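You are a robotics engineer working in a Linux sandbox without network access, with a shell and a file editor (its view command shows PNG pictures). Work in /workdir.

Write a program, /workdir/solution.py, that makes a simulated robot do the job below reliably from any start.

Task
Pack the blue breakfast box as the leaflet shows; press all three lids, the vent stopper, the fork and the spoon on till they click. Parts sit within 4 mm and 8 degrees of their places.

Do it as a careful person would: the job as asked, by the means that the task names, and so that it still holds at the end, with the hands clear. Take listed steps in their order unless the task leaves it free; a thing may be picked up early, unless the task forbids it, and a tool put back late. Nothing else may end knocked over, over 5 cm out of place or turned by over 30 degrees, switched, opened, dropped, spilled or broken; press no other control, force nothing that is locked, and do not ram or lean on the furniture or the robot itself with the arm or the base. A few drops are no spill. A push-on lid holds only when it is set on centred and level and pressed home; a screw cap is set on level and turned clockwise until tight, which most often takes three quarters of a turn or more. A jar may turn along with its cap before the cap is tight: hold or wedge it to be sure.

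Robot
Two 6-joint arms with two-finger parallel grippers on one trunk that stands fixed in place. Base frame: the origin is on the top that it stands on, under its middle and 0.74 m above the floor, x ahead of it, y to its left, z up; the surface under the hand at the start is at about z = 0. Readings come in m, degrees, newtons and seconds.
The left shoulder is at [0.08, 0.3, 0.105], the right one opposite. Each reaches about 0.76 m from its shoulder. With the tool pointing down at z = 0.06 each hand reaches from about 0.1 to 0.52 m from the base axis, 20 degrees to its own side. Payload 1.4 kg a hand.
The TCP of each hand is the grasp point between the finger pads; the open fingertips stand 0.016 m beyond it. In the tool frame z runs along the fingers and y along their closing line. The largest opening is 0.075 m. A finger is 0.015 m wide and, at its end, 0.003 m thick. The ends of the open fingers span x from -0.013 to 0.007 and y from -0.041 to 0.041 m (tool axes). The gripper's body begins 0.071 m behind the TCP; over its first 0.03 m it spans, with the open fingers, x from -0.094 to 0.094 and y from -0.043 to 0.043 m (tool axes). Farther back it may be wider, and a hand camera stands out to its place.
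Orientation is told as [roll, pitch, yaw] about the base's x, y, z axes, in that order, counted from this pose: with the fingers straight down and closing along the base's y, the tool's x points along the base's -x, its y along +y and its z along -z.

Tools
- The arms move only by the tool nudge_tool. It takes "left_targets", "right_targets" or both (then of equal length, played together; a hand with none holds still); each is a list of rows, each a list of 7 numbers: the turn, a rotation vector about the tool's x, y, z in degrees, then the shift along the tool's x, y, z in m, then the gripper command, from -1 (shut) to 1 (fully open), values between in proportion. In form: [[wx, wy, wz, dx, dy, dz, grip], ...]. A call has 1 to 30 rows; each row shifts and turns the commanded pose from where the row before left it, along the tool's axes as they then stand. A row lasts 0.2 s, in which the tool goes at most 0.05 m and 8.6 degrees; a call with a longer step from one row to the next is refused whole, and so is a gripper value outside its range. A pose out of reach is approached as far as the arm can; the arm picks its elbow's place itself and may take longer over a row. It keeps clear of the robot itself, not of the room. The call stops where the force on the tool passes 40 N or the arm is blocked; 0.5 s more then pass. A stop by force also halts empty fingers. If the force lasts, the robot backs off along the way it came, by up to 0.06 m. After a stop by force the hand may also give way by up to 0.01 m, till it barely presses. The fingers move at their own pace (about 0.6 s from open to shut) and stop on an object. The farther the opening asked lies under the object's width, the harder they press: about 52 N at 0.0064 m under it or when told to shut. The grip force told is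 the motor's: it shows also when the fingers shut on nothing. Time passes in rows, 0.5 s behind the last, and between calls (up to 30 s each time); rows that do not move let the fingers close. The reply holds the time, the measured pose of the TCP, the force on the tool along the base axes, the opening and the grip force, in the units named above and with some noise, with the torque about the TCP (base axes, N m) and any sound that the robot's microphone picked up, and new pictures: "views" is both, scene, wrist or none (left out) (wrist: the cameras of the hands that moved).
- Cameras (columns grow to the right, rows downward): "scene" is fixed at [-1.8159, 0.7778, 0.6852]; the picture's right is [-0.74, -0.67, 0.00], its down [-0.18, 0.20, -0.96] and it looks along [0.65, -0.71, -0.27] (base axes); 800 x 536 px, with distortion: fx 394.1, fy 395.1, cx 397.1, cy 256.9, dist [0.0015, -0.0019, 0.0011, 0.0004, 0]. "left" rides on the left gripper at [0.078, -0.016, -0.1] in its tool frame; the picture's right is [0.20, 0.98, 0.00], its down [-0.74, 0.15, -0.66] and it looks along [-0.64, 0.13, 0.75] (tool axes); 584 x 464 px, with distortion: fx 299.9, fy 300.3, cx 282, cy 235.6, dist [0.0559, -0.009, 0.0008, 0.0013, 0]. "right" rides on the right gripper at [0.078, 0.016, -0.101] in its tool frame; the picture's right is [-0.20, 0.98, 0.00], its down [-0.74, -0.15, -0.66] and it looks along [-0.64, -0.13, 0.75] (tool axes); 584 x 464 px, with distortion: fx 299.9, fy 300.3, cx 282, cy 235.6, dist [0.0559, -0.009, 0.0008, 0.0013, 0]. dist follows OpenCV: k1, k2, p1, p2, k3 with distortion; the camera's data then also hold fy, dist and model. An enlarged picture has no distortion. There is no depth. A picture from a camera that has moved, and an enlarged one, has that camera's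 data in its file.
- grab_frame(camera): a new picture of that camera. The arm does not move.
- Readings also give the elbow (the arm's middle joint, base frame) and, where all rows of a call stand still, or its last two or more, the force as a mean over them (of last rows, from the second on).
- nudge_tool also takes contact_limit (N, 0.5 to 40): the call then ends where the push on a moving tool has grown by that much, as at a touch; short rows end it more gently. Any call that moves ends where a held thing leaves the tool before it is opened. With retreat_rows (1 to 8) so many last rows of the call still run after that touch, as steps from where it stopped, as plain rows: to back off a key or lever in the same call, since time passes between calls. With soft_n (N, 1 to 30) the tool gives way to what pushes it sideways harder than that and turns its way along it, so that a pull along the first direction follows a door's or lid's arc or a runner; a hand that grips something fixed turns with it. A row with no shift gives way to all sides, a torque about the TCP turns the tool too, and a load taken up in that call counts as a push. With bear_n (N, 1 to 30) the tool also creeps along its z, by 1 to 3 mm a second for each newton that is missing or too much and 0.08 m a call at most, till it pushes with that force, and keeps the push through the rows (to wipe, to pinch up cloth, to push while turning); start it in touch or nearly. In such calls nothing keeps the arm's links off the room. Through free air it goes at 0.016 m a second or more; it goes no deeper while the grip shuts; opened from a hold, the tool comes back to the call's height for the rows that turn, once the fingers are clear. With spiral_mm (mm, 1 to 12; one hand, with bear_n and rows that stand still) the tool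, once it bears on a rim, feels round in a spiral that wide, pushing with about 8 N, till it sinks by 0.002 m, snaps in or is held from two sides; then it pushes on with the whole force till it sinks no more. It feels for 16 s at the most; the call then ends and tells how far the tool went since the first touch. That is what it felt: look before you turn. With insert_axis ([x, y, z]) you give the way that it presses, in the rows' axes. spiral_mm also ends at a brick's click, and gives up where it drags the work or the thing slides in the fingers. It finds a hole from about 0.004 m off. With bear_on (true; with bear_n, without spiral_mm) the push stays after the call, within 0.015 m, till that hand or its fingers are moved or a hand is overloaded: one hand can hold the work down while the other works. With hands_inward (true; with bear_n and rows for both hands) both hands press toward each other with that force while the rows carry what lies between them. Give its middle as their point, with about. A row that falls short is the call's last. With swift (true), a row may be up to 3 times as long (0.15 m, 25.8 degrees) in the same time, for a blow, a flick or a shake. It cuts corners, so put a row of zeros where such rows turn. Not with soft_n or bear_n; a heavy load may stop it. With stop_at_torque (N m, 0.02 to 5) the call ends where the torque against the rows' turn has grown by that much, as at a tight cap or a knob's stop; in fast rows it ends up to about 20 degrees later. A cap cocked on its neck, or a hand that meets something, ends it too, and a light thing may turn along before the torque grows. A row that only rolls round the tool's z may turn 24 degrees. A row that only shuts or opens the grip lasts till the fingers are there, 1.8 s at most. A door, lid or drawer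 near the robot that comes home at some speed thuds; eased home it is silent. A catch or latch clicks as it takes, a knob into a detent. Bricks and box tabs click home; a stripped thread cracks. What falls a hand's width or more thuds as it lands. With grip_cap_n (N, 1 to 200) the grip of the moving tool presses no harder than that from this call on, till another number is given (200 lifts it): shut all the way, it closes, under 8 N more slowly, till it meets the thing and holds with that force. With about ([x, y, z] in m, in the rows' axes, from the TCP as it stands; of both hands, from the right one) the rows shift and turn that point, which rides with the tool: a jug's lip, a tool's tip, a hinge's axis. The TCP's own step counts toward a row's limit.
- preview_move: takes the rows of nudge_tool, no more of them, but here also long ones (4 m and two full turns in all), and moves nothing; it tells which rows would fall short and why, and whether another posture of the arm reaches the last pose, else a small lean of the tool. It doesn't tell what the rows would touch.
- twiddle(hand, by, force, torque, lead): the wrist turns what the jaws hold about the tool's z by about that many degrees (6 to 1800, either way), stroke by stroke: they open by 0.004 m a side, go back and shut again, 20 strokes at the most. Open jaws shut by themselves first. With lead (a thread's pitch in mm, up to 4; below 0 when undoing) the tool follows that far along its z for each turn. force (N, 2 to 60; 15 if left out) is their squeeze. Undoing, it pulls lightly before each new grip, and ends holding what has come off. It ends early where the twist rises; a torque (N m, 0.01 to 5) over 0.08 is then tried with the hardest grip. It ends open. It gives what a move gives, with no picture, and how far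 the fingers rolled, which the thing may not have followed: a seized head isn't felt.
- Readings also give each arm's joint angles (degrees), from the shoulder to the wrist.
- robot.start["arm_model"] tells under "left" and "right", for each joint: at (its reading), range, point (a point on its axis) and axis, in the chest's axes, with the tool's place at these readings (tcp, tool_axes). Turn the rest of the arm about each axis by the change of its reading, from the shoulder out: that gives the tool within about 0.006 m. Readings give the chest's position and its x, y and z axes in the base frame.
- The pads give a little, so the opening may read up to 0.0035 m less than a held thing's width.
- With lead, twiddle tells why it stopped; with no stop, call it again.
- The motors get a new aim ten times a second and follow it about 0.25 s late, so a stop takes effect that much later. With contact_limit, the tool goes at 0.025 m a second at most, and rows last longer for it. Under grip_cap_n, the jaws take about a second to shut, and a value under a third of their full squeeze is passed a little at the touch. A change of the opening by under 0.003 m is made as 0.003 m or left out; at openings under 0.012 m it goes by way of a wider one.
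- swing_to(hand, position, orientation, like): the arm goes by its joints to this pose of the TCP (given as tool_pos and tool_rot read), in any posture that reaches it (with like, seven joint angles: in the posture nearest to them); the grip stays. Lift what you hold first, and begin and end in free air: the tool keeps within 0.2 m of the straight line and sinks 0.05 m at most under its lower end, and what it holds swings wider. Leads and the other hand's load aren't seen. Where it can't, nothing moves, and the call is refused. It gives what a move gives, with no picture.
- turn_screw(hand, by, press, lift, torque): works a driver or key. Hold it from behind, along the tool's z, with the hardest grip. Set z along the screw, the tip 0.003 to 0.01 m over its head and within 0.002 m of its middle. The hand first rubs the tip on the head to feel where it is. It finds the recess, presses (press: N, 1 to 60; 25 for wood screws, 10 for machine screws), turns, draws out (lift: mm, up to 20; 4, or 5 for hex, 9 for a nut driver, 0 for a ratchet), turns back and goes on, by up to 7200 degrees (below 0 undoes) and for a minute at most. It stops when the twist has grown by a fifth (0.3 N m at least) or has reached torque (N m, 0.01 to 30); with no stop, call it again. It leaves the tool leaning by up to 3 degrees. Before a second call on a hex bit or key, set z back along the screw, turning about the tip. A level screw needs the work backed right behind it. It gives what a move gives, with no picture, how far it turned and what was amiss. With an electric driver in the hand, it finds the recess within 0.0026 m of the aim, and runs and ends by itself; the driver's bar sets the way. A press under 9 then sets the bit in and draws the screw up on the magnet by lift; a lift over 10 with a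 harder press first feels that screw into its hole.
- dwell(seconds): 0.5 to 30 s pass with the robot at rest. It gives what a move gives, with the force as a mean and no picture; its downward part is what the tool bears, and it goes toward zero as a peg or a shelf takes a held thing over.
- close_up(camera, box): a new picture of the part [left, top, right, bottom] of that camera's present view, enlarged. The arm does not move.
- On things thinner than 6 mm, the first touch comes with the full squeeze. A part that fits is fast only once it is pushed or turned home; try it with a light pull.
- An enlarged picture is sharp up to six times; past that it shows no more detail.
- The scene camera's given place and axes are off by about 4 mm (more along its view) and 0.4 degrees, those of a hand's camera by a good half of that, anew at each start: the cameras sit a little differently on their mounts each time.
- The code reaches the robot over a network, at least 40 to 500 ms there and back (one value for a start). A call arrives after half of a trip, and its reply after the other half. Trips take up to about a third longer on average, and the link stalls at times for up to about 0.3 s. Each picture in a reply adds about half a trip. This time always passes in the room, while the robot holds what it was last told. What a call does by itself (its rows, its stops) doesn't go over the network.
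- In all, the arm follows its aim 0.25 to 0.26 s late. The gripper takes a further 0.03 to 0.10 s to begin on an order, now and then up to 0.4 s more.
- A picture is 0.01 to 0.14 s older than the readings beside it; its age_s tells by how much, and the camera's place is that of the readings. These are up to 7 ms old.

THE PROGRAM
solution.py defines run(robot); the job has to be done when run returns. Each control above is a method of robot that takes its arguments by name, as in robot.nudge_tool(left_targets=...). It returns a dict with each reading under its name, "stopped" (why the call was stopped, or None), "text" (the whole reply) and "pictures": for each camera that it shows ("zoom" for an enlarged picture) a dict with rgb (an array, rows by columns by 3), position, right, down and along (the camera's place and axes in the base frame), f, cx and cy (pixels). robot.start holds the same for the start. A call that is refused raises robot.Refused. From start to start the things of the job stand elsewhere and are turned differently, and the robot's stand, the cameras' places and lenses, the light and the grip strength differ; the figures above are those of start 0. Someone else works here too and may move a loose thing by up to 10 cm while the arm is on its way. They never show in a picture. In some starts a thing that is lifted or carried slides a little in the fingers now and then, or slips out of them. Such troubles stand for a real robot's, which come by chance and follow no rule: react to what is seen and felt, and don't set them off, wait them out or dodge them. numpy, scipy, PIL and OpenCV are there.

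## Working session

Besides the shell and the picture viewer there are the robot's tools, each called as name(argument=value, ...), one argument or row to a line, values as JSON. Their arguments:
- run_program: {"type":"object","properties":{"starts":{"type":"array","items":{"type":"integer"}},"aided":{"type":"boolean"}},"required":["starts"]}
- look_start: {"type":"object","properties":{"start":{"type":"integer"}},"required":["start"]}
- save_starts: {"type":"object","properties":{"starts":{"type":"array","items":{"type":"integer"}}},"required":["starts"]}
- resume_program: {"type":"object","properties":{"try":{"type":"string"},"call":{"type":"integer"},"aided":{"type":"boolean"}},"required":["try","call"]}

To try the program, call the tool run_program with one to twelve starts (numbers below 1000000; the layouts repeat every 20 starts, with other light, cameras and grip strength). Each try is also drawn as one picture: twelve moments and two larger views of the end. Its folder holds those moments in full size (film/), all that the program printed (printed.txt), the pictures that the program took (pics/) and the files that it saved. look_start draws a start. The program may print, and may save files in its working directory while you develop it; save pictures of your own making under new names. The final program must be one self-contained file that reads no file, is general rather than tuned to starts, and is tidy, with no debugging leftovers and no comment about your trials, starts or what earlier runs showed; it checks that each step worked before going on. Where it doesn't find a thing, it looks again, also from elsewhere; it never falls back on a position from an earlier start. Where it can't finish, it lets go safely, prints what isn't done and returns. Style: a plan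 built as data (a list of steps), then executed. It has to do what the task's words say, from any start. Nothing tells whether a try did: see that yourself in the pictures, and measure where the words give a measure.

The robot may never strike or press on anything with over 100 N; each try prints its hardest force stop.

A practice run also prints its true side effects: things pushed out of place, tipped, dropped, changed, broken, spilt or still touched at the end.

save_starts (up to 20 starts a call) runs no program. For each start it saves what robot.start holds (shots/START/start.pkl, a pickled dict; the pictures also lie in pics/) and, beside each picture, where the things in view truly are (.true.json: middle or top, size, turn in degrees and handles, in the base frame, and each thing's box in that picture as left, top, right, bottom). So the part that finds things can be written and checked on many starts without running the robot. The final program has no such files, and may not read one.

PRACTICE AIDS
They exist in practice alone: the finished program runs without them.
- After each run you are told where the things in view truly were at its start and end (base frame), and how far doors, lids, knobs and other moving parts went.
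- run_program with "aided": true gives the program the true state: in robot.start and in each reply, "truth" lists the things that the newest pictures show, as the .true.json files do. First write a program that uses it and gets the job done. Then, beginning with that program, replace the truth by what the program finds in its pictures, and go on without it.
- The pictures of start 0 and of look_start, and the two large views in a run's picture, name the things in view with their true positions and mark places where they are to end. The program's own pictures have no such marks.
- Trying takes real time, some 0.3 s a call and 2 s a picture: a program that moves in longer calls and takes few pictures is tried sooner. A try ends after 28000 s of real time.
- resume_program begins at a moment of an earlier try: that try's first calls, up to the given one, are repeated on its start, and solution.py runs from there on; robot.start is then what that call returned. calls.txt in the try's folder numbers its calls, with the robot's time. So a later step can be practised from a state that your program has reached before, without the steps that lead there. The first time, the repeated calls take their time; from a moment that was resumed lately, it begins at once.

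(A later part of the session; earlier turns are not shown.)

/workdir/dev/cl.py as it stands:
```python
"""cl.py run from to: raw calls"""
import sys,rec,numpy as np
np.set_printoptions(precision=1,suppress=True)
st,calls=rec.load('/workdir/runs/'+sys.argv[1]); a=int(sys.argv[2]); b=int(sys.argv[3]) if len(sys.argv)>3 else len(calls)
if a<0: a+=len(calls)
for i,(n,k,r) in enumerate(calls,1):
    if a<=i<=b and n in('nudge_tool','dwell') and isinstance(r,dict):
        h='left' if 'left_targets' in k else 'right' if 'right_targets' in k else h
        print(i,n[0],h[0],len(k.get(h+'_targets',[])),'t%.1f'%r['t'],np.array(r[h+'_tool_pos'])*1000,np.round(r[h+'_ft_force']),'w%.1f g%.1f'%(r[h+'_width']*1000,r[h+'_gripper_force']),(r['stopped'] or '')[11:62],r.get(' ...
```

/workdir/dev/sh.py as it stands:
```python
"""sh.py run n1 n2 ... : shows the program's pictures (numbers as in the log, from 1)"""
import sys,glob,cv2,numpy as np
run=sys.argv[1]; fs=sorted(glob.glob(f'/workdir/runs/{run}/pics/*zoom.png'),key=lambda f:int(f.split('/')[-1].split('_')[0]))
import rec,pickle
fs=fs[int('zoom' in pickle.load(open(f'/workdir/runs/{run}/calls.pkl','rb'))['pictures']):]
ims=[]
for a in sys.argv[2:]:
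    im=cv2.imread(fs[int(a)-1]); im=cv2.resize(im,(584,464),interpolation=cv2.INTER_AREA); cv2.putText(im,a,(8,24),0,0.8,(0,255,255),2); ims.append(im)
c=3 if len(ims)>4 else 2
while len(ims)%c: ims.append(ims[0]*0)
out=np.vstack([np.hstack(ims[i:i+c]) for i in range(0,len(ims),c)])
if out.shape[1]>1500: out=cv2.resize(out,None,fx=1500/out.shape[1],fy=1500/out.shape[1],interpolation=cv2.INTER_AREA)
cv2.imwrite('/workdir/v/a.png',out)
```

run_program(
  starts=[106,112,113,114,115,116,117,118,119,124,126,127],
  aided=true,
)

```text
start 106: the program ran to its end; ended at 1073 s after 522 calls; force stops 0; side effects: none; picture: runs/065_start106/film.png
truly, at the start (base frame, m): blue breakfast box middle [0.286, 0.203, 0.028], turned -90.0 degrees; long divider middle [0.354, 0.378, 0.033], turned -90.0 degrees; short divider middle [0.209, 0.38, 0.033], turned 0.0 degrees; green dip pot middle [0.101, 0.532, 0.018], turned 6.0 degrees; red dip pot middle [0.184, 0.545, 0.028], turned -90.0 degrees; toasted sandwich middle [0.461, 0.559, 0.023], turned 127.0 degrees; toasted sandwich middle [0.358, 0.567, 0.026], turned -105.0 degrees; green pot lid middle [0.264, 0.46, 0.015], turned -90.0 degrees; red pot lid middle [0.397, 0.431, 0.015], turned -2.0 degrees; box lid middle [0.391, -0.117, 0.026], turned 167.0 degrees; orange fork middle [0.172, -0.039, 0.023], turned -93.0 degrees; orange spoon middle [0.231, -0.042, 0.023], turned -93.0 degrees; napkin middle [0.276, -0.37, 0.024], its own corners [[0.283, -0.385, 0.001], [0.339, -0.451, 0.005], [0.352, -0.379, 0.031], [0.157, -0.283, 0.003]], 23% lying open; grey packing board middle [0.294, 0.485, 0.013], turned -90.0 degrees; black packing board middle [0.279, -0.091, 0.009], turned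 -93.0 degrees
truly, at the end (base frame, m): blue breakfast box middle [0.285, 0.205, 0.028], turned -89.0 degrees; long divider middle [0.285, 0.183, 0.027], turned -89.0 degrees; short divider middle [0.286, 0.148, 0.027], turned -89.0 degrees; green dip pot middle [0.315, 0.146, 0.022], turned 23.0 degrees; red dip pot middle [0.256, 0.147, 0.022], turned 122.0 degrees; toasted sandwich middle [0.311, 0.242, 0.02], turned 91.0 degrees; toasted sandwich middle [0.257, 0.241, 0.02], turned 90.0 degrees; green pot lid middle [0.315, 0.146, 0.037], turned 124.0 degrees; box lid middle [0.285, 0.205, 0.064], turned -89.0 degrees; orange vent stopper middle [0.286, 0.131, 0.063], turned 50.0 degrees; orange fork middle [0.242, 0.205, 0.068], turned -89.0 degrees; orange spoon middle [0.328, 0.206, 0.068], turned -89.0 degrees; grey packing board middle [0.294, 0.485, 0.013], turned -90.0 degrees; napkin middle [0.276, -0.37, 0.024], its own corners [[0.283, -0.385, 0.001], [0.339, -0.451, 0.005], [0.352, -0.379, 0.031], [0.157, -0.283, 0.003]], 23% lying open

start 112: the program ran to its end; ended at 881 s after 473 calls; force stops 0; side effects: none; picture: runs/065_start112/film.png
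truly, at the start (base frame, m): blue breakfast box middle [0.346, 0.05, 0.028], turned -88.0 degrees; long divider middle [0.404, 0.228, 0.033], turned -90.0 degrees; green dip pot middle [0.217, 0.309, 0.028], turned -3.0 degrees; red dip pot middle [0.234, 0.395, 0.028], turned -90.0 degrees; toasted sandwich middle [0.349, 0.49, 0.025], turned 141.0 degrees; toasted sandwich middle [0.483, 0.318, 0.026], turned 20.0 degrees; green pot lid middle [0.314, 0.31, 0.015], turned -90.0 degrees; red pot lid middle [0.015, 0.131, 0.005], turned 134.0 degrees; box lid middle [0.391, -0.204, 0.026], turned -90.0 degrees; orange vent stopper middle [0.331, -0.343, 0.019], turned -141.0 degrees; orange fork middle [0.22, -0.189, 0.023], turned -90.0 degrees; orange spoon middle [0.28, -0.188, 0.023], turned -90.0 degrees; grey packing board middle [0.344, 0.335, 0.013], turned -90.0 degrees; black packing board middle [0.331, -0.235, 0.009], turned -90.0 degrees; napkin middle [0.326, -0.52, 0.024], its own corners [[0.333, -0.535, 0.001], [0.389, -0.601, 0.005], [0.402, -0.529, 0.031], [0.207, -0.433, 0.003]], 23% lying open; leaflet middle [0.613, 0.026, 0.133], turned -92.0 degrees
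truly, at the end (base frame, m): blue breakfast box middle [0.344, 0.05, 0.028], turned -89.0 degrees; long divider middle [0.344, 0.028, 0.027], turned -89.0 degrees; toasted sandwich middle [0.316, 0.087, 0.02], turned -88.0 degrees; toasted sandwich middle [0.37, 0.089, 0.02], turned -88.0 degrees; green pot lid middle [0.377, -0.007, 0.037], turned -13.0 degrees; box lid middle [0.344, 0.05, 0.064], turned -89.0 degrees; orange vent stopper middle [0.346, -0.024, 0.063], turned 99.0 degrees; orange fork middle [0.301, 0.05, 0.068], turned -89.0 degrees; orange spoon middle [0.387, 0.052, 0.068], turned -89.0 degrees; napkin middle [0.326, -0.52, 0.024], its own corners [[0.333, -0.535, 0.001], [0.389, -0.601, 0.005], [0.402, -0.529, 0.031], [0.207, -0.433, 0.003]], 23% lying open; grey packing board middle [0.344, 0.335, 0.013], turned -90.0 degrees; black packing board middle [0.331, -0.235, 0.009], turned -90.0 degrees

start 113: the program ran to its end; ended at 835 s after 477 calls; force stops 0; side effects: none; picture: runs/065_start113/film.png
truly, at the start (base frame, m): blue breakfast box middle [0.344, 0.14, 0.028], turned -90.0 degrees; long divider middle [0.404, 0.328, 0.033], turned -90.0 degrees; short divider middle [0.259, 0.33, 0.033], turned 0.0 degrees; green dip pot middle [0.452, 0.211, 0.018], turned -44.0 degrees; red dip pot middle [0.234, 0.495, 0.028], turned -90.0 degrees; toasted sandwich middle [0.456, 0.479, 0.026], turned 20.0 degrees; toasted sandwich middle [0.202, 0.235, 0.016], turned 86.0 degrees; green pot lid middle [0.314, 0.41, 0.015], turned -90.0 degrees; red pot lid middle [0.483, 0.4, 0.015], turned 87.0 degrees; box lid middle [0.439, -0.186, 0.026], turned -89.0 degrees; orange vent stopper middle [0.212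, 0.031, 0.009], turned -47.0 degrees; orange fork middle [0.234, -0.109, 0.023], turned -90.0 degrees; orange spoon middle [0.294, -0.108, 0.023], turned -90.0 degrees; napkin middle [0.326, -0.42, 0.024], its own corners [[0.333, -0.435, 0.001], [0.389, -0.501, 0.005], [0.402, -0.429, 0.031], [0.207, -0.333, 0.003]], 23% lying open; grey packing board middle [0.344, 0.435, 0.013], turned -90.0 degrees; black packing board middle [0.344, -0.155, 0.009], turned -90.0 degrees
truly, at the end (base frame, m): blue breakfast box middle [0.343, 0.139, 0.028], turned -89.0 degrees; long divider middle [0.343, 0.117, 0.027], turned -90.0 degrees; green dip pot middle [0.373, 0.082, 0.022], turned -14.0 degrees; toasted sandwich middle [0.314, 0.175, 0.02], turned -90.0 degrees; green pot lid middle [0.373, 0.082, 0.037], turned -161.0 degrees; red pot lid middle [0.311, 0.08, 0.037], turned 32.0 degrees; box lid middle [0.343, 0.139, 0.064], turned -90.0 degrees; orange vent stopper middle [0.343, 0.065, 0.063], turned -136.0 degrees; orange fork middle [0.3, 0.139, 0.068], turned -90.0 degrees; orange spoon middle [0.386, 0.14, 0.068], turned -90.0 degrees; napkin middle [0.326, -0.42, 0.024], its own corners [[0.333, -0.435, 0.001], [0.389, -0.501, 0.005], [0.402, -0.429, 0.031], [0.207, -0.333, 0.003]], 23% lying open; grey packing board middle [0.344, 0.435, 0.013], turned -90.0 degrees

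start 114: the program ran to its end; ended at 992 s after 498 calls; force stops 0; side effects: lunch sandwich2 broken; picture: runs/065_start114/film.png
truly, at the start (base frame, m): blue breakfast box middle [0.245, -0.002, 0.028], turned -102.0 degrees; long divider middle [0.354, 0.178, 0.033], turned -90.0 degrees; short divider middle [0.209, 0.18, 0.033], turned 0.0 degrees; green dip pot middle [0.16, 0.422, 0.028], turned 93.0 degrees; red dip pot middle [0.184, 0.345, 0.028], turned -90.0 degrees; toasted sandwich middle [0.45, 0.311, 0.024], turned 117.0 degrees; toasted sandwich middle [0.376, 0.444, 0.024], turned -37.0 degrees; red pot lid middle [0.078, 0.155, 0.005], turned 89.0 degrees; box lid middle [0.403, -0.346, 0.026], turned 12.0 degrees; orange fork middle [0.171, -0.258, 0.023], turned -88.0 degrees; orange spoon middle [0.231, -0.256, 0.023], turned -88.0 degrees; grey packing board middle [0.294, 0.285, 0.013], turned -90.0 degrees; black packing board middle [0.282, -0.301, 0.009], turned -88.0 degrees; napkin middle [0.276, -0.57, 0.024], its own corners [[0.283, -0.585, 0.001], [0.339, -0.651, 0.005], [0.352, -0.579, 0.031], [0.157, -0.483, 0.003]], 23% lying open; leaflet middle [0.562, 0.008, 0.133], turned -90.0 degrees
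truly, at the end (base frame, m): blue breakfast box middle [0.244, -0.002, 0.028], turned -103.0 degrees; long divider middle [0.239, -0.022, 0.027], turned -103.0 degrees; short divider middle [0.231, -0.057, 0.027], turned -102.0 degrees; toasted sandwich middle [0.225, 0.04, 0.02], turned 78.0 degrees; toasted sandwich middle [0.373, 0.446, 0.024], turned -36.0 degrees; green pot lid middle [0.262, -0.065, 0.037], turned -136.0 degrees; red pot lid middle [0.202, -0.051, 0.037], turned -107.0 degrees; box lid middle [0.403, -0.346, 0.026], turned 12.0 degrees; orange vent stopper middle [0.131, -0.173, 0.019], turned 64.0 degrees; orange fork middle [0.171, -0.258, 0.023], turned -88.0 degrees; orange spoon middle [0.231, -0.256, 0.023], turned -88.0 degrees; napkin middle [0.276, -0.57, 0.024], its own corners [[0.283, -0.585, 0.001], [0.339, -0.651, 0.005], [0.352, -0.579, 0.031], [0.157, -0.483, 0.003]], 23% lying open; black packing board middle [0.282, -0.301, 0.009], turned -88.0 degrees; grey packing board middle [0.294, 0.285, 0.013], turned -90.0 degrees
Stopped, as the second sandwich is not to be seen. Not done: second sandwich, box lid, stopper, fork, spoon

start 115: the program ran to its end; ended at 1166 s after 557 calls; force stops 0; side effects: none; picture: runs/065_start115/film.png
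truly, at the start (base frame, m): blue breakfast box middle [0.327, 0.06, 0.028], turned -98.0 degrees; long divider middle [0.404, 0.228, 0.033], turned -90.0 degrees; green dip pot middle [0.453, 0.504, 0.023], turned 83.0 degrees; red dip pot middle [0.234, 0.395, 0.028], turned -90.0 degrees; toasted sandwich middle [0.474, 0.351, 0.026], turned -153.0 degrees; toasted sandwich middle [0.166, 0.138, 0.016], turned -100.0 degrees; green pot lid middle [0.314, 0.31, 0.015], turned -90.0 degrees; red pot lid middle [0.191, 0.28, 0.014], turned 141.0 degrees; box lid middle [0.404, -0.225, 0.026], turned -90.0 degrees; orange fork middle [0.234, -0.209, 0.023], turned -90.0 degrees; orange spoon middle [0.294, -0.208, 0.023], turned -90.0 degrees; grey packing board middle [0.344, 0.335, 0.013], turned -90.0 degrees; black packing board middle [0.344, -0.255, 0.009], turned -90.0 degrees; napkin middle [0.326, -0.52, 0.024], its own corners [[0.333, -0.535, 0.001], [0.389, -0.601, 0.005], [0.402, -0.529, 0.031], [0.207, -0.433, 0.003]], 23% lying open; leaflet middle [0.609, 0.019, 0.133], turned -91.0 degrees
truly, at the end (base frame, m): blue breakfast box middle [0.325, 0.065, 0.028], turned -98.0 degrees; long divider middle [0.321, 0.044, 0.027], turned -98.0 degrees; green dip pot middle [0.346, 0.004, 0.022], turned -3.0 degrees; toasted sandwich middle [0.303, 0.104, 0.02], turned 82.0 degrees; green pot lid middle [0.346, 0.004, 0.037], turned -113.0 degrees; box lid middle [0.325, 0.065, 0.064], turned -98.0 degrees; orange fork middle [0.282, 0.072, 0.068], turned -98.0 degrees; orange spoon middle [0.367, 0.06, 0.068], turned -99.0 degrees; napkin middle [0.326, -0.52, 0.024], its own corners [[0.333, -0.535, 0.001], [0.389, -0.601, 0.005], [0.402, -0.529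, 0.031], [0.207, -0.433, 0.003]], 23% lying open; grey packing board middle [0.344, 0.335, 0.013], turned -90.0 degrees; black packing board middle [0.344, -0.255, 0.009], turned -90.0 degrees

start 116: the program ran to its end; ended at 921 s after 506 calls; force stops 0; side effects: none; picture: runs/065_start116/film.png
truly, at the start (base frame, m): blue breakfast box middle [0.317, -0.078, 0.028], turned -104.0 degrees; long divider middle [0.404, 0.128, 0.033], turned -90.0 degrees; short divider middle [0.259, 0.13, 0.033], turned 0.0 degrees; green dip pot middle [0.175, 0.103, 0.023], turned -60.0 degrees; red dip pot middle [0.234, 0.295, 0.028], turned -90.0 degrees; toasted sandwich middle [0.394, 0.323, 0.026], turned 179.0 degrees; toasted sandwich middle [0.419, 0.218, 0.026], turned 0.0 degrees; green pot lid middle [0.314, 0.21, 0.015], turned -90.0 degrees; red pot lid middle [0.285, 0.391, 0.013], turned 1.0 degrees; box lid middle [0.404, -0.325, 0.026], turned -90.0 degrees; orange vent stopper middle [0.165, -0.237, 0.009], turned 89.0 degrees; orange fork middle [0.234, -0.309, 0.023], turned -90.0 degrees; orange spoon middle [0.294, -0.308, 0.023], turned -90.0 degrees; black packing board middle [0.344, -0.355, 0.009], turned -90.0 degrees; grey packing board middle [0.344, 0.235, 0.013], turned -90.0 degrees; leaflet middle [0.608, -0.072, 0.133], turned -87.0 degrees
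truly, at the end (base frame, m): blue breakfast box middle [0.316, -0.079, 0.028], turned -104.0 degrees; long divider middle [0.311, -0.1, 0.027], turned -104.0 degrees; toasted sandwich middle [0.299, -0.038, 0.02], turned 76.0 degrees; toasted sandwich middle [0.351, -0.048, 0.02], turned -104.0 degrees; box lid middle [0.316, -0.079, 0.064], turned -104.0 degrees; orange vent stopper middle [0.298, -0.151, 0.063], turned 17.0 degrees; orange fork middle [0.274, -0.068, 0.068], turned -104.0 degrees; orange spoon middle [0.358, -0.089, 0.068], turned -104.0 degrees; napkin middle [0.326, -0.62, 0.024], its own corners [[0.333, -0.635, 0.001], [0.389, -0.701, 0.005], [0.402, -0.629, 0.031], [0.207, -0.533, 0.003]], 23% lying open; black packing board middle [0.344, -0.355, 0.009], turned -90.0 degrees; grey packing board middle [0.344, 0.235, 0.013], turned -90.0 degrees

start 117: the program ran to its end; ended at 1074 s after 505 calls; force stops 0; side effects: none; picture: runs/065_start117/film.png
truly, at the start (base frame, m): blue breakfast box middle [0.295, -0.049, 0.028], turned -93.0 degrees; long divider middle [0.354, 0.128, 0.033], turned -90.0 degrees; short divider middle [0.209, 0.13, 0.033], turned 0.0 degrees; green dip pot middle [0.125, 0.207, 0.023], turned -12.0 degrees; red dip pot middle [0.184, 0.295, 0.028], turned -90.0 degrees; toasted sandwich middle [0.297, 0.404, 0.023], turned 118.0 degrees; toasted sandwich middle [0.09, 0.127, 0.016], turned -3.0 degrees; green pot lid middle [0.264, 0.21, 0.015], turned -90.0 degrees; red pot lid middle [0.186, 0.369, 0.015], turned 75.0 degrees; box lid middle [0.343, -0.299, 0.026], turned -92.0 degrees; orange spoon middle [0.233, -0.279, 0.023], turned -92.0 degrees; black packing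 board middle [0.282, -0.327, 0.009], turned -92.0 degrees; grey packing board middle [0.294, 0.235, 0.013], turned -90.0 degrees; leaflet middle [0.551, -0.073, 0.133], turned -89.0 degrees; napkin middle [0.276, -0.62, 0.024], its own corners [[0.283, -0.635, 0.001], [0.339, -0.701, 0.005], [0.352, -0.629, 0.031], [0.157, -0.533, 0.003]], 23% lying open
truly, at the end (base frame, m): blue breakfast box middle [0.295, -0.052, 0.028], turned -93.0 degrees; long divider middle [0.294, -0.074, 0.027], turned -93.0 degrees; toasted sandwich middle [0.27, -0.013, 0.02], turned -92.0 degrees; box lid middle [0.295, -0.052, 0.064], turned -93.0 degrees; orange vent stopper middle [0.292, -0.126, 0.063], turned -53.0 degrees; orange fork middle [0.252, -0.049, 0.068], turned -93.0 degrees; orange spoon middle [0.338, -0.054, 0.068], turned -93.0 degrees; napkin middle [0.276, -0.62, 0.024], its own corners [[0.283, -0.635, 0.001], [0.339, -0.701, 0.005], [0.352, -0.629, 0.031], [0.157, -0.533, 0.003]], 23% lying open; black packing board middle [0.282, -0.327, 0.009], turned -92.0 degrees; grey packing board middle [0.294, 0.235, 0.013], turned -90.0 degrees

start 118: the program ran to its end; ended at 1149 s after 554 calls; force stops 0; side effects: none; picture: runs/065_start118/film.png
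truly, at the start (base frame, m): blue breakfast box middle [0.337, -0.066, 0.028], turned -114.0 degrees; long divider middle [0.404, 0.128, 0.033], turned -90.0 degrees; short divider middle [0.259, 0.13, 0.033], turned 0.0 degrees; green dip pot middle [0.136, 0.159, 0.018], turned 177.0 degrees; toasted sandwich middle [0.468, 0.38, 0.026], turned 16.0 degrees; toasted sandwich middle [0.419, 0.218, 0.026], turned 0.0 degrees; green pot lid middle [0.314, 0.21, 0.015], turned -90.0 degrees; red pot lid middle [0.255, 0.363, 0.015], turned -40.0 degrees; box lid middle [0.404, -0.325, 0.026], turned -90.0 degrees; orange fork middle [0.234, -0.309, 0.023], turned -90.0 degrees; orange spoon middle [0.294, -0.308, 0.023], turned -90.0 degrees; black packing board middle [0.344, -0.355, 0.009], turned -90.0 degrees; grey packing board middle [0.344, 0.235, 0.013], turned -90.0 degrees; leaflet middle [0.603, -0.075, 0.133], turned -92.0 degrees; napkin middle [0.326, -0.62, 0.024], its own corners [[0.333, -0.635, 0.001], [0.389, -0.701, 0.005], [0.402, -0.629, 0.031], [0.207, -0.533, 0.003]], 23% lying open
truly, at the end (base frame, m): blue breakfast box middle [0.338, -0.066, 0.028], turned -115.0 degrees; long divider middle [0.329, -0.086, 0.027], turned -114.0 degrees; toasted sandwich middle [0.327, -0.022, 0.02], turned -114.0 degrees; toasted sandwich middle [0.376, -0.044, 0.02], turned -114.0 degrees; box lid middle [0.338, -0.066, 0.064], turned -115.0 degrees; orange vent stopper middle [0.307, -0.133, 0.063], turned 82.0 degrees; orange fork middle [0.299, -0.047, 0.068], turned -114.0 degrees; orange spoon middle [0.377, -0.083, 0.068], turned -115.0 degrees; napkin middle [0.326, -0.62, 0.024], its own corners [[0.333, -0.635, 0.001], [0.389, -0.701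, 0.005], [0.402, -0.629, 0.031], [0.207, -0.533, 0.003]], 23% lying open; black packing board middle [0.344, -0.355, 0.009], turned -90.0 degrees; grey packing board middle [0.344, 0.235, 0.013], turned -90.0 degrees

start 119: the program ran to its end; ended at 1160 s after 550 calls; force stops 0; side effects: none; picture: runs/065_start119/film.png
truly, at the start (base frame, m): blue breakfast box middle [0.296, -0.055, 0.028], turned -79.0 degrees; long divider middle [0.404, 0.128, 0.033], turned -90.0 degrees; short divider middle [0.259, 0.13, 0.033], turned 0.0 degrees; green dip pot middle [0.406, 0.242, 0.028], turned -62.0 degrees; red dip pot middle [0.234, 0.295, 0.028], turned -90.0 degrees; toasted sandwich middle [0.434, 0.345, 0.026], turned 129.0 degrees; toasted sandwich middle [0.268, 0.378, 0.026], turned 150.0 degrees; red pot lid middle [0.503, 0.238, 0.013], turned -25.0 degrees; box lid middle [0.394, -0.314, 0.026], turned -92.0 degrees; orange fork middle [0.225, -0.29, 0.023], turned -92.0 degrees; orange spoon middle [0.285, -0.292, 0.023], turned -92.0 degrees; grey packing board middle [0.344, 0.235, 0.013], turned -90.0 degrees; black packing board middle [0.333, -0.341, 0.009], turned -92.0 degrees; leaflet middle [0.596, -0.06, 0.133], turned -90.0 degrees; napkin middle [0.326, -0.62, 0.024], its own corners [[0.333, -0.635, 0.001], [0.389, -0.701, 0.005], [0.402, -0.629, 0.031], [0.207, -0.533, 0.003]], 23% lying open
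truly, at the end (base frame, m): blue breakfast box middle [0.299, -0.056, 0.028], turned -79.0 degrees; long divider middle [0.303, -0.078, 0.027], turned -80.0 degrees; green dip pot middle [0.339, -0.107, 0.022], turned 37.0 degrees; toasted sandwich middle [0.264, -0.024, 0.02], turned 101.0 degrees; toasted sandwich middle [0.319, -0.016, 0.02], turned 100.0 degrees; red pot lid middle [0.279, -0.119, 0.037], turned -32.0 degrees; box lid middle [0.299, -0.056, 0.064], turned -79.0 degrees; orange vent stopper middle [0.312, -0.129, 0.063], turned 34.0 degrees; orange fork middle [0.257, -0.064, 0.068], turned -79.0 degrees; orange spoon middle [0.341, -0.048, 0.068], turned -79.0 degrees; napkin middle [0.326, -0.62, 0.024], its own corners [[0.333, -0.635, 0.001], [0.389, -0.701, 0.005], [0.402, -0.629, 0.031], [0.207, -0.533, 0.003]], 23% lying open; black packing board middle [0.333, -0.341, 0.009], turned -92.0 degrees; grey packing board middle [0.344, 0.235, 0.013], turned -90.0 degrees

start 124: the program ran to its end; ended at 380 s after 343 calls; force stops 0; side effects: none; picture: runs/065_start124/film.png
truly, at the start (base frame, m): blue breakfast box middle [0.322, 0.031, 0.028], turned -73.0 degrees; long divider middle [0.404, 0.228, 0.033], turned -90.0 degrees; short divider middle [0.259, 0.23, 0.033], turned 0.0 degrees; green dip pot middle [0.233, 0.189, 0.028], turned -86.0 degrees; red dip pot middle [0.234, 0.395, 0.028], turned -90.0 degrees; toasted sandwich middle [0.451, 0.381, 0.026], turned -62.0 degrees; toasted sandwich middle [0.306, 0.483, 0.026], turned -41.0 degrees; green pot lid middle [0.314, 0.31, 0.015], turned -90.0 degrees; red pot lid middle [0.019, 0.147, 0.005], turned 150.0 degrees; box lid middle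 [0.404, -0.225, 0.026], turned -90.0 degrees; orange vent stopper middle [0.446, -0.073, 0.009], turned -44.0 degrees; orange fork middle [0.234, -0.209, 0.023], turned -90.0 degrees; orange spoon middle [0.294, -0.208, 0.023], turned -90.0 degrees; grey packing board middle [0.344, 0.335, 0.013], turned -90.0 degrees; black packing board middle [0.344, -0.255, 0.009], turned -90.0 degrees; napkin middle [0.326, -0.52, 0.024], its own corners [[0.333, -0.535, 0.001], [0.389, -0.601, 0.005], [0.402, -0.529, 0.031], [0.207, -0.433, 0.003]], 23% lying open
truly, at the end (base frame, m): blue breakfast box middle [0.322, 0.032, 0.028], turned -73.0 degrees; long divider middle [0.328, 0.011, 0.027], turned -73.0 degrees; short divider middle [0.338, -0.022, 0.027], turned -72.0 degrees; green dip pot middle [0.367, -0.015, 0.022], turned -145.0 degrees; red dip pot middle [0.309, -0.034, 0.022], turned -13.0 degrees; toasted sandwich middle [0.451, 0.381, 0.026], turned -62.0 degrees; toasted sandwich middle [0.306, 0.483, 0.026], turned -41.0 degrees; green pot lid middle [0.314, 0.31, 0.015], turned -90.0 degrees; red pot lid middle [0.019, 0.147, 0.005], turned 150.0 degrees; box lid middle [0.404, -0.225, 0.026], turned -90.0 degrees; orange vent stopper middle [0.446, -0.073, 0.009], turned -44.0 degrees; orange fork middle [0.234, -0.209, 0.023], turned -90.0 degrees; orange spoon middle [0.294, -0.208, 0.023], turned -90.0 degrees; napkin middle [0.326, -0.52, 0.024], its own corners [[0.333, -0.535, 0.001], [0.389, -0.601, 0.005], [0.402, -0.529, 0.031], [0.207, -0.433, 0.003]], 23% lying open; grey packing board middle [0.344, 0.335, 0.013], turned -90.0 degrees; black packing board middle [0.344, -0.255, 0.009], turned -90.0 degrees
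Stopped, as no hand can take the red pot lid to its place. Not done: red pot lid, green pot lid, first sandwich, second sandwich, box lid, stopper, fork, spoon

start 126: the program ran to its end; ended at 1044 s after 549 calls; force stops 0; side effects: none; picture: runs/065_start126/film.png
truly, at the start (base frame, m): blue breakfast box middle [0.286, 0.203, 0.028], turned -90.0 degrees; long divider middle [0.354, 0.378, 0.033], turned -90.0 degrees; short divider middle [0.209, 0.38, 0.033], turned 0.0 degrees; green dip pot middle [0.101, 0.532, 0.018], turned 6.0 degrees; red dip pot middle [0.184, 0.545, 0.028], turned -90.0 degrees; toasted sandwich middle [0.461, 0.559, 0.023], turned 127.0 degrees; toasted sandwich middle [0.358, 0.567, 0.026], turned -105.0 degrees; green pot lid middle [0.264, 0.46, 0.015], turned -90.0 degrees; red pot lid middle [0.397, 0.431, 0.015], turned -2.0 degrees; box lid middle [0.391, -0.117, 0.026], turned 167.0 degrees; orange fork middle [0.172, -0.039, 0.023], turned -93.0 degrees; orange spoon middle [0.231, -0.042, 0.023], turned -93.0 degrees; napkin middle [0.276, -0.37, 0.024], its own corners [[0.283, -0.385, 0.001], [0.339, -0.451, 0.005], [0.352, -0.379, 0.031], [0.157, -0.283, 0.003]], 23% lying open; grey packing board middle [0.294, 0.485, 0.013], turned -90.0 degrees; black packing board middle [0.279, -0.091, 0.009], turned -93.0 degrees
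truly, at the end (base frame, m): blue breakfast box middle [0.286, 0.204, 0.028], turned -90.0 degrees; long divider middle [0.286, 0.182, 0.027], turned -90.0 degrees; short divider middle [0.286, 0.147, 0.027], turned -90.0 degrees; green dip pot middle [0.318, 0.147, 0.022], turned 22.0 degrees; red dip pot middle [0.256, 0.146, 0.022], turned 115.0 degrees; toasted sandwich middle [0.313, 0.242, 0.02], turned -89.0 degrees; toasted sandwich middle [0.259, 0.24, 0.02], turned 91.0 degrees; green pot lid middle [0.318, 0.147, 0.037], turned 120.0 degrees; box lid middle [0.286, 0.204, 0.064], turned -90.0 degrees; orange vent stopper middle [0.286, 0.13, 0.063], turned 27.0 degrees; orange fork middle [0.243, 0.204, 0.068], turned -90.0 degrees; orange spoon middle [0.329, 0.205, 0.068], turned -90.0 degrees; grey packing board middle [0.294, 0.485, 0.013], turned -90.0 degrees; napkin middle [0.276, -0.37, 0.024], its own corners [[0.283, -0.385, 0.001], [0.339, -0.451, 0.005], [0.352, -0.379, 0.031], [0.157, -0.283, 0.003]], 23% lying open

start 127: the program ran to its end; ended at 881 s after 478 calls; force stops 0; side effects: none; picture: runs/065_start127/film.png
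truly, at the start (base frame, m): blue breakfast box middle [0.305, 0.029, 0.028], turned -91.0 degrees; long divider middle [0.404, 0.228, 0.033], turned -90.0 degrees; short divider middle [0.259, 0.23, 0.033], turned 0.0 degrees; green dip pot middle [0.436, 0.117, 0.018], turned 69.0 degrees; red dip pot middle [0.234, 0.395, 0.028], turned -90.0 degrees; toasted sandwich middle [0.404, 0.295, 0.026], turned -135.0 degrees; toasted sandwich middle [0.344, 0.469, 0.026], turned -10.0 degrees; green pot lid middle [0.314, 0.31, 0.015], turned -90.0 degrees; red pot lid middle [0.039, 0.113, 0.005], turned -37.0 degrees; box lid middle [0.404, -0.225, 0.026], turned -90.0 degrees; orange fork middle [0.234, -0.209, 0.023], turned -90.0 degrees; orange spoon middle [0.294, -0.208, 0.023], turned -90.0 degrees; grey packing board middle [0.344, 0.335, 0.013], turned -90.0 degrees; black packing board middle [0.344, -0.255, 0.009], turned -90.0 degrees; napkin middle [0.326, -0.52, 0.024], its own corners [[0.333, -0.535, 0.001], [0.389, -0.601, 0.005], [0.402, -0.529, 0.031], [0.207, -0.433, 0.003]], 23% lying open; leaflet middle [0.609, 0.065, 0.133], turned -89.0 degrees
truly, at the end (base frame, m): blue breakfast box middle [0.305, 0.029, 0.028], turned -91.0 degrees; long divider middle [0.305, 0.008, 0.027], turned -91.0 degrees; green dip pot middle [0.336, -0.029, 0.022], turned 58.0 degrees; toasted sandwich middle [0.333, 0.067, 0.02], turned 89.0 degrees; toasted sandwich middle [0.28, 0.066, 0.02], turned -90.0 degrees; green pot lid middle [0.336, -0.029, 0.037], turned -62.0 degrees; box lid middle [0.305, 0.029, 0.064], turned -91.0 degrees; orange vent stopper middle [0.304, -0.045, 0.063], turned 40.0 degrees; orange fork middle [0.262, 0.03, 0.068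], turned -91.0 degrees; orange spoon middle [0.348, 0.029, 0.068], turned -91.0 degrees; napkin middle [0.326, -0.52, 0.024], its own corners [[0.333, -0.535, 0.001], [0.389, -0.601, 0.005], [0.402, -0.529, 0.031], [0.207, -0.433, 0.003]], 23% lying open; grey packing board middle [0.344, 0.335, 0.013], turned -90.0 degrees; black packing board middle [0.344, -0.255, 0.009], turned -90.0 degrees
```

```bash
cd /workdir; ./sm runs/065_* | cut -c1-700; grep -h "orient.*divider" runs/065_*/log.txt | awk '{print $3,$6}' | tr '\n' ' '
```

```text
== 065_start106 
#294 second sandwich (left, 11.6, relay, 9, 16);#346 box lid (left, 8.5, relay, 30, 30);
   ld:1.5 sd:1.8 rp:1.8>1.8 gp:0.5 rpl:1.5>0.7 gpl:1.1>1.6 fs:1.2>0.3>0.3 ss:0.3 s:0.7>0.7>0.7 f:0.8 s:0.2
== 065_start112 

   ld:0.8 sd:1.1 rp:1.8 gp:1.5 rpl:0.5>1.5 gpl:1.2>0.5 fs:0.6>0.9 ss:0.9 s:0.7 f:0.8 s:1.2
== 065_start113 

   ld:1.3 sd:0.5 rp:2.1 gp:0.5 rpl:1.1>0.5 gpl:1.1>2.1 fs:2.7>1.1>1.1 ss:2.5 s:1.3 f:0.8 s:0.2
== 065_start114 Stopped, as the second sandwich is not to be seen. Not done: second sandwich, box lid, stopper, fork, spoon
#187 the fingers did not get round the red pot lid;#193 red pot lid (left, 4.9, relay, 10, 10);#281 first sandwich (left, 5.9, relay, 27, 30);#358 the second sandwich is not in the hand;#362 found [397.8 440.1 5.7] 13.4;#372 the second sandwich is not where it was;#376 found [397.9 438.9 4.6] 9.86;#382 found [415.5 424 9.9] 0.00515;#388 found [381.1 450.6 -0 ] 0.00372;#401 found [416.3 425.9 -0.1] 0.00186;#450 found [381.1 453.1 -0.1] 0.00308;
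   ld:2.1 sd:1.0 rp:0.7>0.7 gp:1.4 rpl:1.0 gpl:1.4 fs:1.3
== 065_start115 
#171 red pot lid (left, 6.4, relay, 8, 30);#371 stopper (left, 16.2, relay, 0, 0);#379 the fingers did not get round the stopper;#379 stopper (right, 15.8, relay, 6, 10);#401 stopper (right, 11.5, relay, 40, 50);#411 the fingers did not get round the stopper;#411 stopper (right, 14, relay, 3, 0);
   ld:1.2 sd:1.4 rp:0.3>0.3>0.3 gp:1.2 rpl:0.3>0.9 gpl:2.2>2.2 fs:2.0>2.0 ss:1.4 s:1.0 f:1.1 s:1.1
== 065_start116 
#229 green pot lid (left, 3.8, relay, 0, 0);
   ld:0.5 sd:0.2 rp:1.1 gp:0.8 rpl:2.5>1.0>1.0 gpl:0.7>0.7 fs:2.1>2.1 ss:1.1 s:0.2 f:0.6 s:0.5
== 065_start117 
#143 green pot (left, 7.1, relay, 14, 10);#417 fork (right, 7.2, relay, 10, 10);
   ld:0.8 sd:0.5 rp:1.7 gp:0.5 rpl:1.7>2.0 gpl:0.7>0.6 fs:0.1>0.1 ss:1.0 s:0.9 f:0.7 s:0.3
== 065_start118 
#116 the red pot is not where it was;#120 found [295.7 307.9 10 ] 0.00108;#223 green pot lid (left, 3.8, relay, 0, 0);#404 stopper (right, 12.5, relay, 0, 0);#426 stopper (right, 10.2, relay, 40, 50);
   ld:0.2 sd:0.6 rp:1.6>1.6 gp:1.4 rpl:1.6>1.6 gpl:0.4>0.4 fs:2.0>2.0 ss:1.9 s:0.6 f:1.3 s:1.2
== 065_start119 
#141 green pot (left, 4.1, relay, 3, 0);#225 green pot lid (left, 3.9, relay, 0, 0);
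   ld:0.8 sd:0.4 rp:3.1 gp:1.5 rpl:1.2>1.2 gpl:0.1>0.1 fs:0.5>0.5 ss:1.2 s:0.1 f:0.6 s:0.3
== 065_start124 Stopped, as no hand can take the red pot lid to its place. Not done: red pot lid, green pot lid, first sandwich, second sandwich, box lid, stopper, fork, spoon
#209 the fingers did not get round the red pot lid;#263 red pot lid (left, 7.9, relay, 30, 30);#270 the fingers did not get round the red pot lid;
   ld:0.6 sd:1.3 rp:1.8 gp:1.2
== 065_start126 
#297 second sandwich (left, 11.6, relay, 7, 19);#353 box lid (left, 8.5, relay, 30, 30);#462 the hand is empty;#472 found [182.6 -37.7 18 ] 0.00134;
   ld:1.5 sd:0.5 rp:1.1>1.1>1.1 gp:1.1 rpl:1.1>1.1 gpl:3.2>1.1>1.1 fs:1.8>1.8 ss:1.1 s:0.0 f:0.0 s:1.0
== 065_start127 
#307 the hand is empty;#312 found [350.2 67.7 5.3] 0.000315;
   ld:1.2 sd:0.5 rp:0.7>0.7>0.7 gp:0.7 rpl:0.7>0.7 gpl:0.7>0.7 fs:2.0>2.0 ss:0.3 s:0.3 f:0.2 s:0.8
long m0.59 short m0.67 long m0.57 short m0.62 long m0.63 short m0.65 long m0.63 short m0.58 long m0.71 short m0.66 long m0.57 short m0.63 long m0.76 short m0.82 long m0.59 short m0.61 long m0.61 short m0.50 long m0.66 short m0.62 long m0.64 short m0.61 long m0.63 short m0.74 
```

```bash
cd /workdir; awk '/STEP second sandwich/{p=1} p' runs/065_start114/log.txt | cut -c1-170 | head -70
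```

```text
#335/92 STEP second sandwich
#335/92 carry second sandwich ('left', 2.0, '', 6, 0)
   .336 l n18  [376.4 440.9 106.5] F [-0. -1.  1.] w74.7 g0  
#337/93 sight second sandwich [1.7 3.1 0.5 1.4 -4.3 1.3] m0.70 s264
   .338 l n5 grip=2 [377.5 437.7  72. ] F [0. 0. 1.] w55.8 g0  
#339/94 sight second sandwich [-0.5 0.1 0.2 -0.7 0.8 0.9] m0.66 s261
   .340 l n2 cont=15 [376.4 439.2  66.7] F [ 0. -1.  1.] w55.8 g0  
   .341 l n4 cont=15 [377.  439.2  47.8] F [-0. -1.  1.] w55.8 g0  
#341/94 down 0.186 [0.1 0.2 -0.1 -0.6 0.5 -0.2]
   .342 l n1  [377.  439.   45.5] F [-1. -0.  0.] w39.6 g3  
   .343 l n1  [377.  439.   45.6] F [-1. -0.  0.] w39.6 g3  
   .344 l n1  [377.1 439.   45.5] F [ 1.  0. -0.] w56.4 g0  
   .345 l n1 cont=15 [376.3 439.5  49.4] F [-5. -3. -1.] w56.4 g0  
   .346 l n1  [376.7 439.8  49.1] F [-2. -1.  1.] w40.5 g3  
   .347 l n1  [376.6 439.8  49.2] F [ 0. -1.  0.] w39.9 g2  
   .348 l n1  [376.4 440.   49. ] F [ 3.  0. -1.] w56.1 g0  
   .349 l n1 cont=15 [375.6 439.   46.6] F [4. 1. 1.] w56.1 g0  
   .350 l n1  [375.4 439.   47. ] F [-0.  0. -0.] w40.5 g2  
   .351 l n1  [375.4 439.   47. ] F [-1. -0.  0.] w40.5 g2  
   .352 l n1  [375.4 439.1  47. ] F [-1.  1.  0.] w56.4 g0  
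   .353 l n1 cont=15 [375.8 439.   48.3] F [-4. -2. -2.] w56.4 g0  
   .354 l n1  [377.3 438.7  47.7] F [5. 2. 3.] w39.9 g14  
   .356 l n1  [377.3 439.6  48.5] F [3. 1. 0.] w37.8 g1  
   .356 l n1  [377.3 439.6  48.5] F [3. 1. 0.] w37.8 g1  
   .357 l n1  [376.8 439.7  48.8] F [-2. -1. -1.] w48.9 g0  
   .358 l n6  [376.  439.1 107.1] F [2. 0. 0.] w48.9 g0  
#358/94 setback the second sandwich is not in the hand
#358/94 find second sandwich
   .359 l n8  [330.  399.9 163. ] F [ 4. -1.  2.] w74.7 g0  
   .361 l n4  [370.5 353.6 164.9] F [-3.  2. -2.] w74.7 g0  
#362/96 search second sandwich [397.8 440.1   5.7] 13.4 m0.82 s548
#362/96 found [397.8 440.1   5.7] 13.4
   .363 l n9  [343.8 405.5  87.7] F [ 4. -0.  1.] w74.7 g0  
   .365 l n12  [366.5 483.6 114.4] F [-3. -2. -1.] w74.7 g0  
   .368 l n32  [393.1 395.1 107.5] F [3. 0. 2.] w74.7 g0  
#369/99 orient second sandwich 16.8 m0.42 s806
#369/99 carry second sandwich ('left', 4.7, '', 17, 0)
   .370 l n9  [377.4 454.8  86.9] F [-3. -2. -2.] w74.7 g0  
#371/100 sight second sandwich [2.0 -0.8 0.2 -2.0 -0.4 -0.1] m0.27 s263
   .372 l n1  [377.4 454.9  87. ] F [-2. -3. -0.] w74.7 g0  
#372/100 setback the second sandwich is not where it was
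#372/100 find second sandwich
   .373 l n6  [364.7 414.6 205.3] F [-0. -0. -1.] w74.7 g0  
   .375 l n7  [297.6 445.3 152.9] F [1. 2. 2.] w74.7 g0  
#376/102 search second sandwich [397.9 438.9   4.6] 9.86 m0.79 s547
#376/102 found [397.9 438.9   4.6] 9.86
   .377 l n8  [309.5 405.9 115.1] F [2. 2. 1.] w74.7 g0  
   .379 l n30  [367.  483.9 114.8] F [-2. -2. -2.] w74.7 g0  
   .381 l n13  [368.7 320.8 127.8] F [ 2. -1.  1.] w74.7 g0  
#382/105 orient second sandwich 16.6 m0.36 s808
#382/105 search second sandwich [415.5 424.    9.9] 0.00515 m0.32 s527
#382/105 found [415.5 424.    9.9] 0.00515
   .383 l n9  [330.4 400.3 104. ] F [2. 2. 1.] w74.7 g0  
   .385 l n28  [392.7 396.3 107. ] F [-4. -0. -2.] w74.7 g0  
   .387 l n17  [359.9 504.6 117.7] F [-0. -1.  2.] w74.7 g0  
#388/108 orient second sandwich 13.1 m0.21 s745
#388/108 search second sandwich [381.1 450.6  -0. ] 0.00372 m0.33 s563
#388/108 found [381.1 450.6  -0. ] 0.00372
   .389 l n11  [289.5 471.2 114.3] F [1. 3. 1.] w74.7 g0  
   .391 l n14  [355.2 400.9 101.5] F [-4.  1. -2.] w74.7 g0  
   .394 l n39  [366.6 483.3 113.4] F [3. 3. 1.] w74.7 g0  
#395/111 orient second sandwich 0.00314 m0.18 s824
   .397 l n40  [254.  412.4 227.4] F [ 2. -2. -1.] w74.7 g0  
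   .400 l n39  [395.4 474.3 189.3] F [-4. -0. -2.] w74.7 g0  
#401/113 search second sandwich [416.3 425.9  -0.1] 0.00186 m0.26 s1113
#401/113 found [416.3 425.9  -0.1] 0.00186
   .402 l n10  [353.5 421.6 115.7] F [4. 2. 1.] w74.7 g0  
   .404 l n25  [392.8 395.7 108.6] F [-4.  1. -2.] w74.7 g0  
   .406 l n11  [334.3 407.  102.6] F [3. 2. 1.] w74.7 g0  
#407/116 orient second sandwich 0.00421 m0.18 s740
```

```bash
cd /workdir; ./py sh.py 065_start114 93 94 97 98 99 100; ./py cl.py 065_start114 341 357 | cut -c1-260
```

```text
341 n l 4 t641.6 [377.  439.2  47.8] [-0. -1.  1.] w55.8 g0.1  
342 n l 1 t643.2 [377.  439.   45.5] [-1. -0.  0.] w39.6 g3.2  
343 n l 1 t644.0 [377.  439.   45.6] [-1. -0.  0.] w39.6 g3.2  
344 n l 1 t645.0 [377.1 439.   45.5] [ 1.  0. -0.] w56.4 g0.1  
345 n l 1 t645.8 [376.3 439.5  49.4] [-5. -3. -1.] w56.4 g0.1  
346 n l 1 t647.3 [376.7 439.8  49.1] [-2. -1.  1.] w40.5 g3.1  
347 n l 1 t648.1 [376.6 439.8  49.2] [ 0. -1.  0.] w39.9 g2.3  
348 n l 1 t649.1 [376.4 440.   49. ] [ 3.  0. -1.] w56.1 g0.1  
349 n l 1 t649.9 [375.6 439.   46.6] [4. 1. 1.] w56.1 g0.1  
350 n l 1 t651.5 [375.4 439.   47. ] [-0.  0. -0.] w40.5 g2.5  
351 n l 1 t652.3 [375.4 439.   47. ] [-1. -0.  0.] w40.5 g2.3  
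352 n l 1 t653.3 [375.4 439.1  47. ] [-1.  1.  0.] w56.4 g0.0  
353 n l 1 t654.1 [375.8 439.   48.3] [-4. -2. -2.] w56.4 g0.0  
354 n l 1 t656.5 [377.3 438.7  47.7] [5. 2. 3.] w39.9 g14.2  
355 n l 1 t658.0 [377.  439.8  49.4] [-2. -1. -1.] w37.8 g0.2 row 1 (left hand): the held thing left the tool; th 
356 n l 1 t658.8 [377.3 439.6  48.5] [3. 1. 0.] w37.8 g0.8  
357 n l 1 t659.8 [376.8 439.7  48.8] [-2. -1. -1.] w48.9 g0.0  
```

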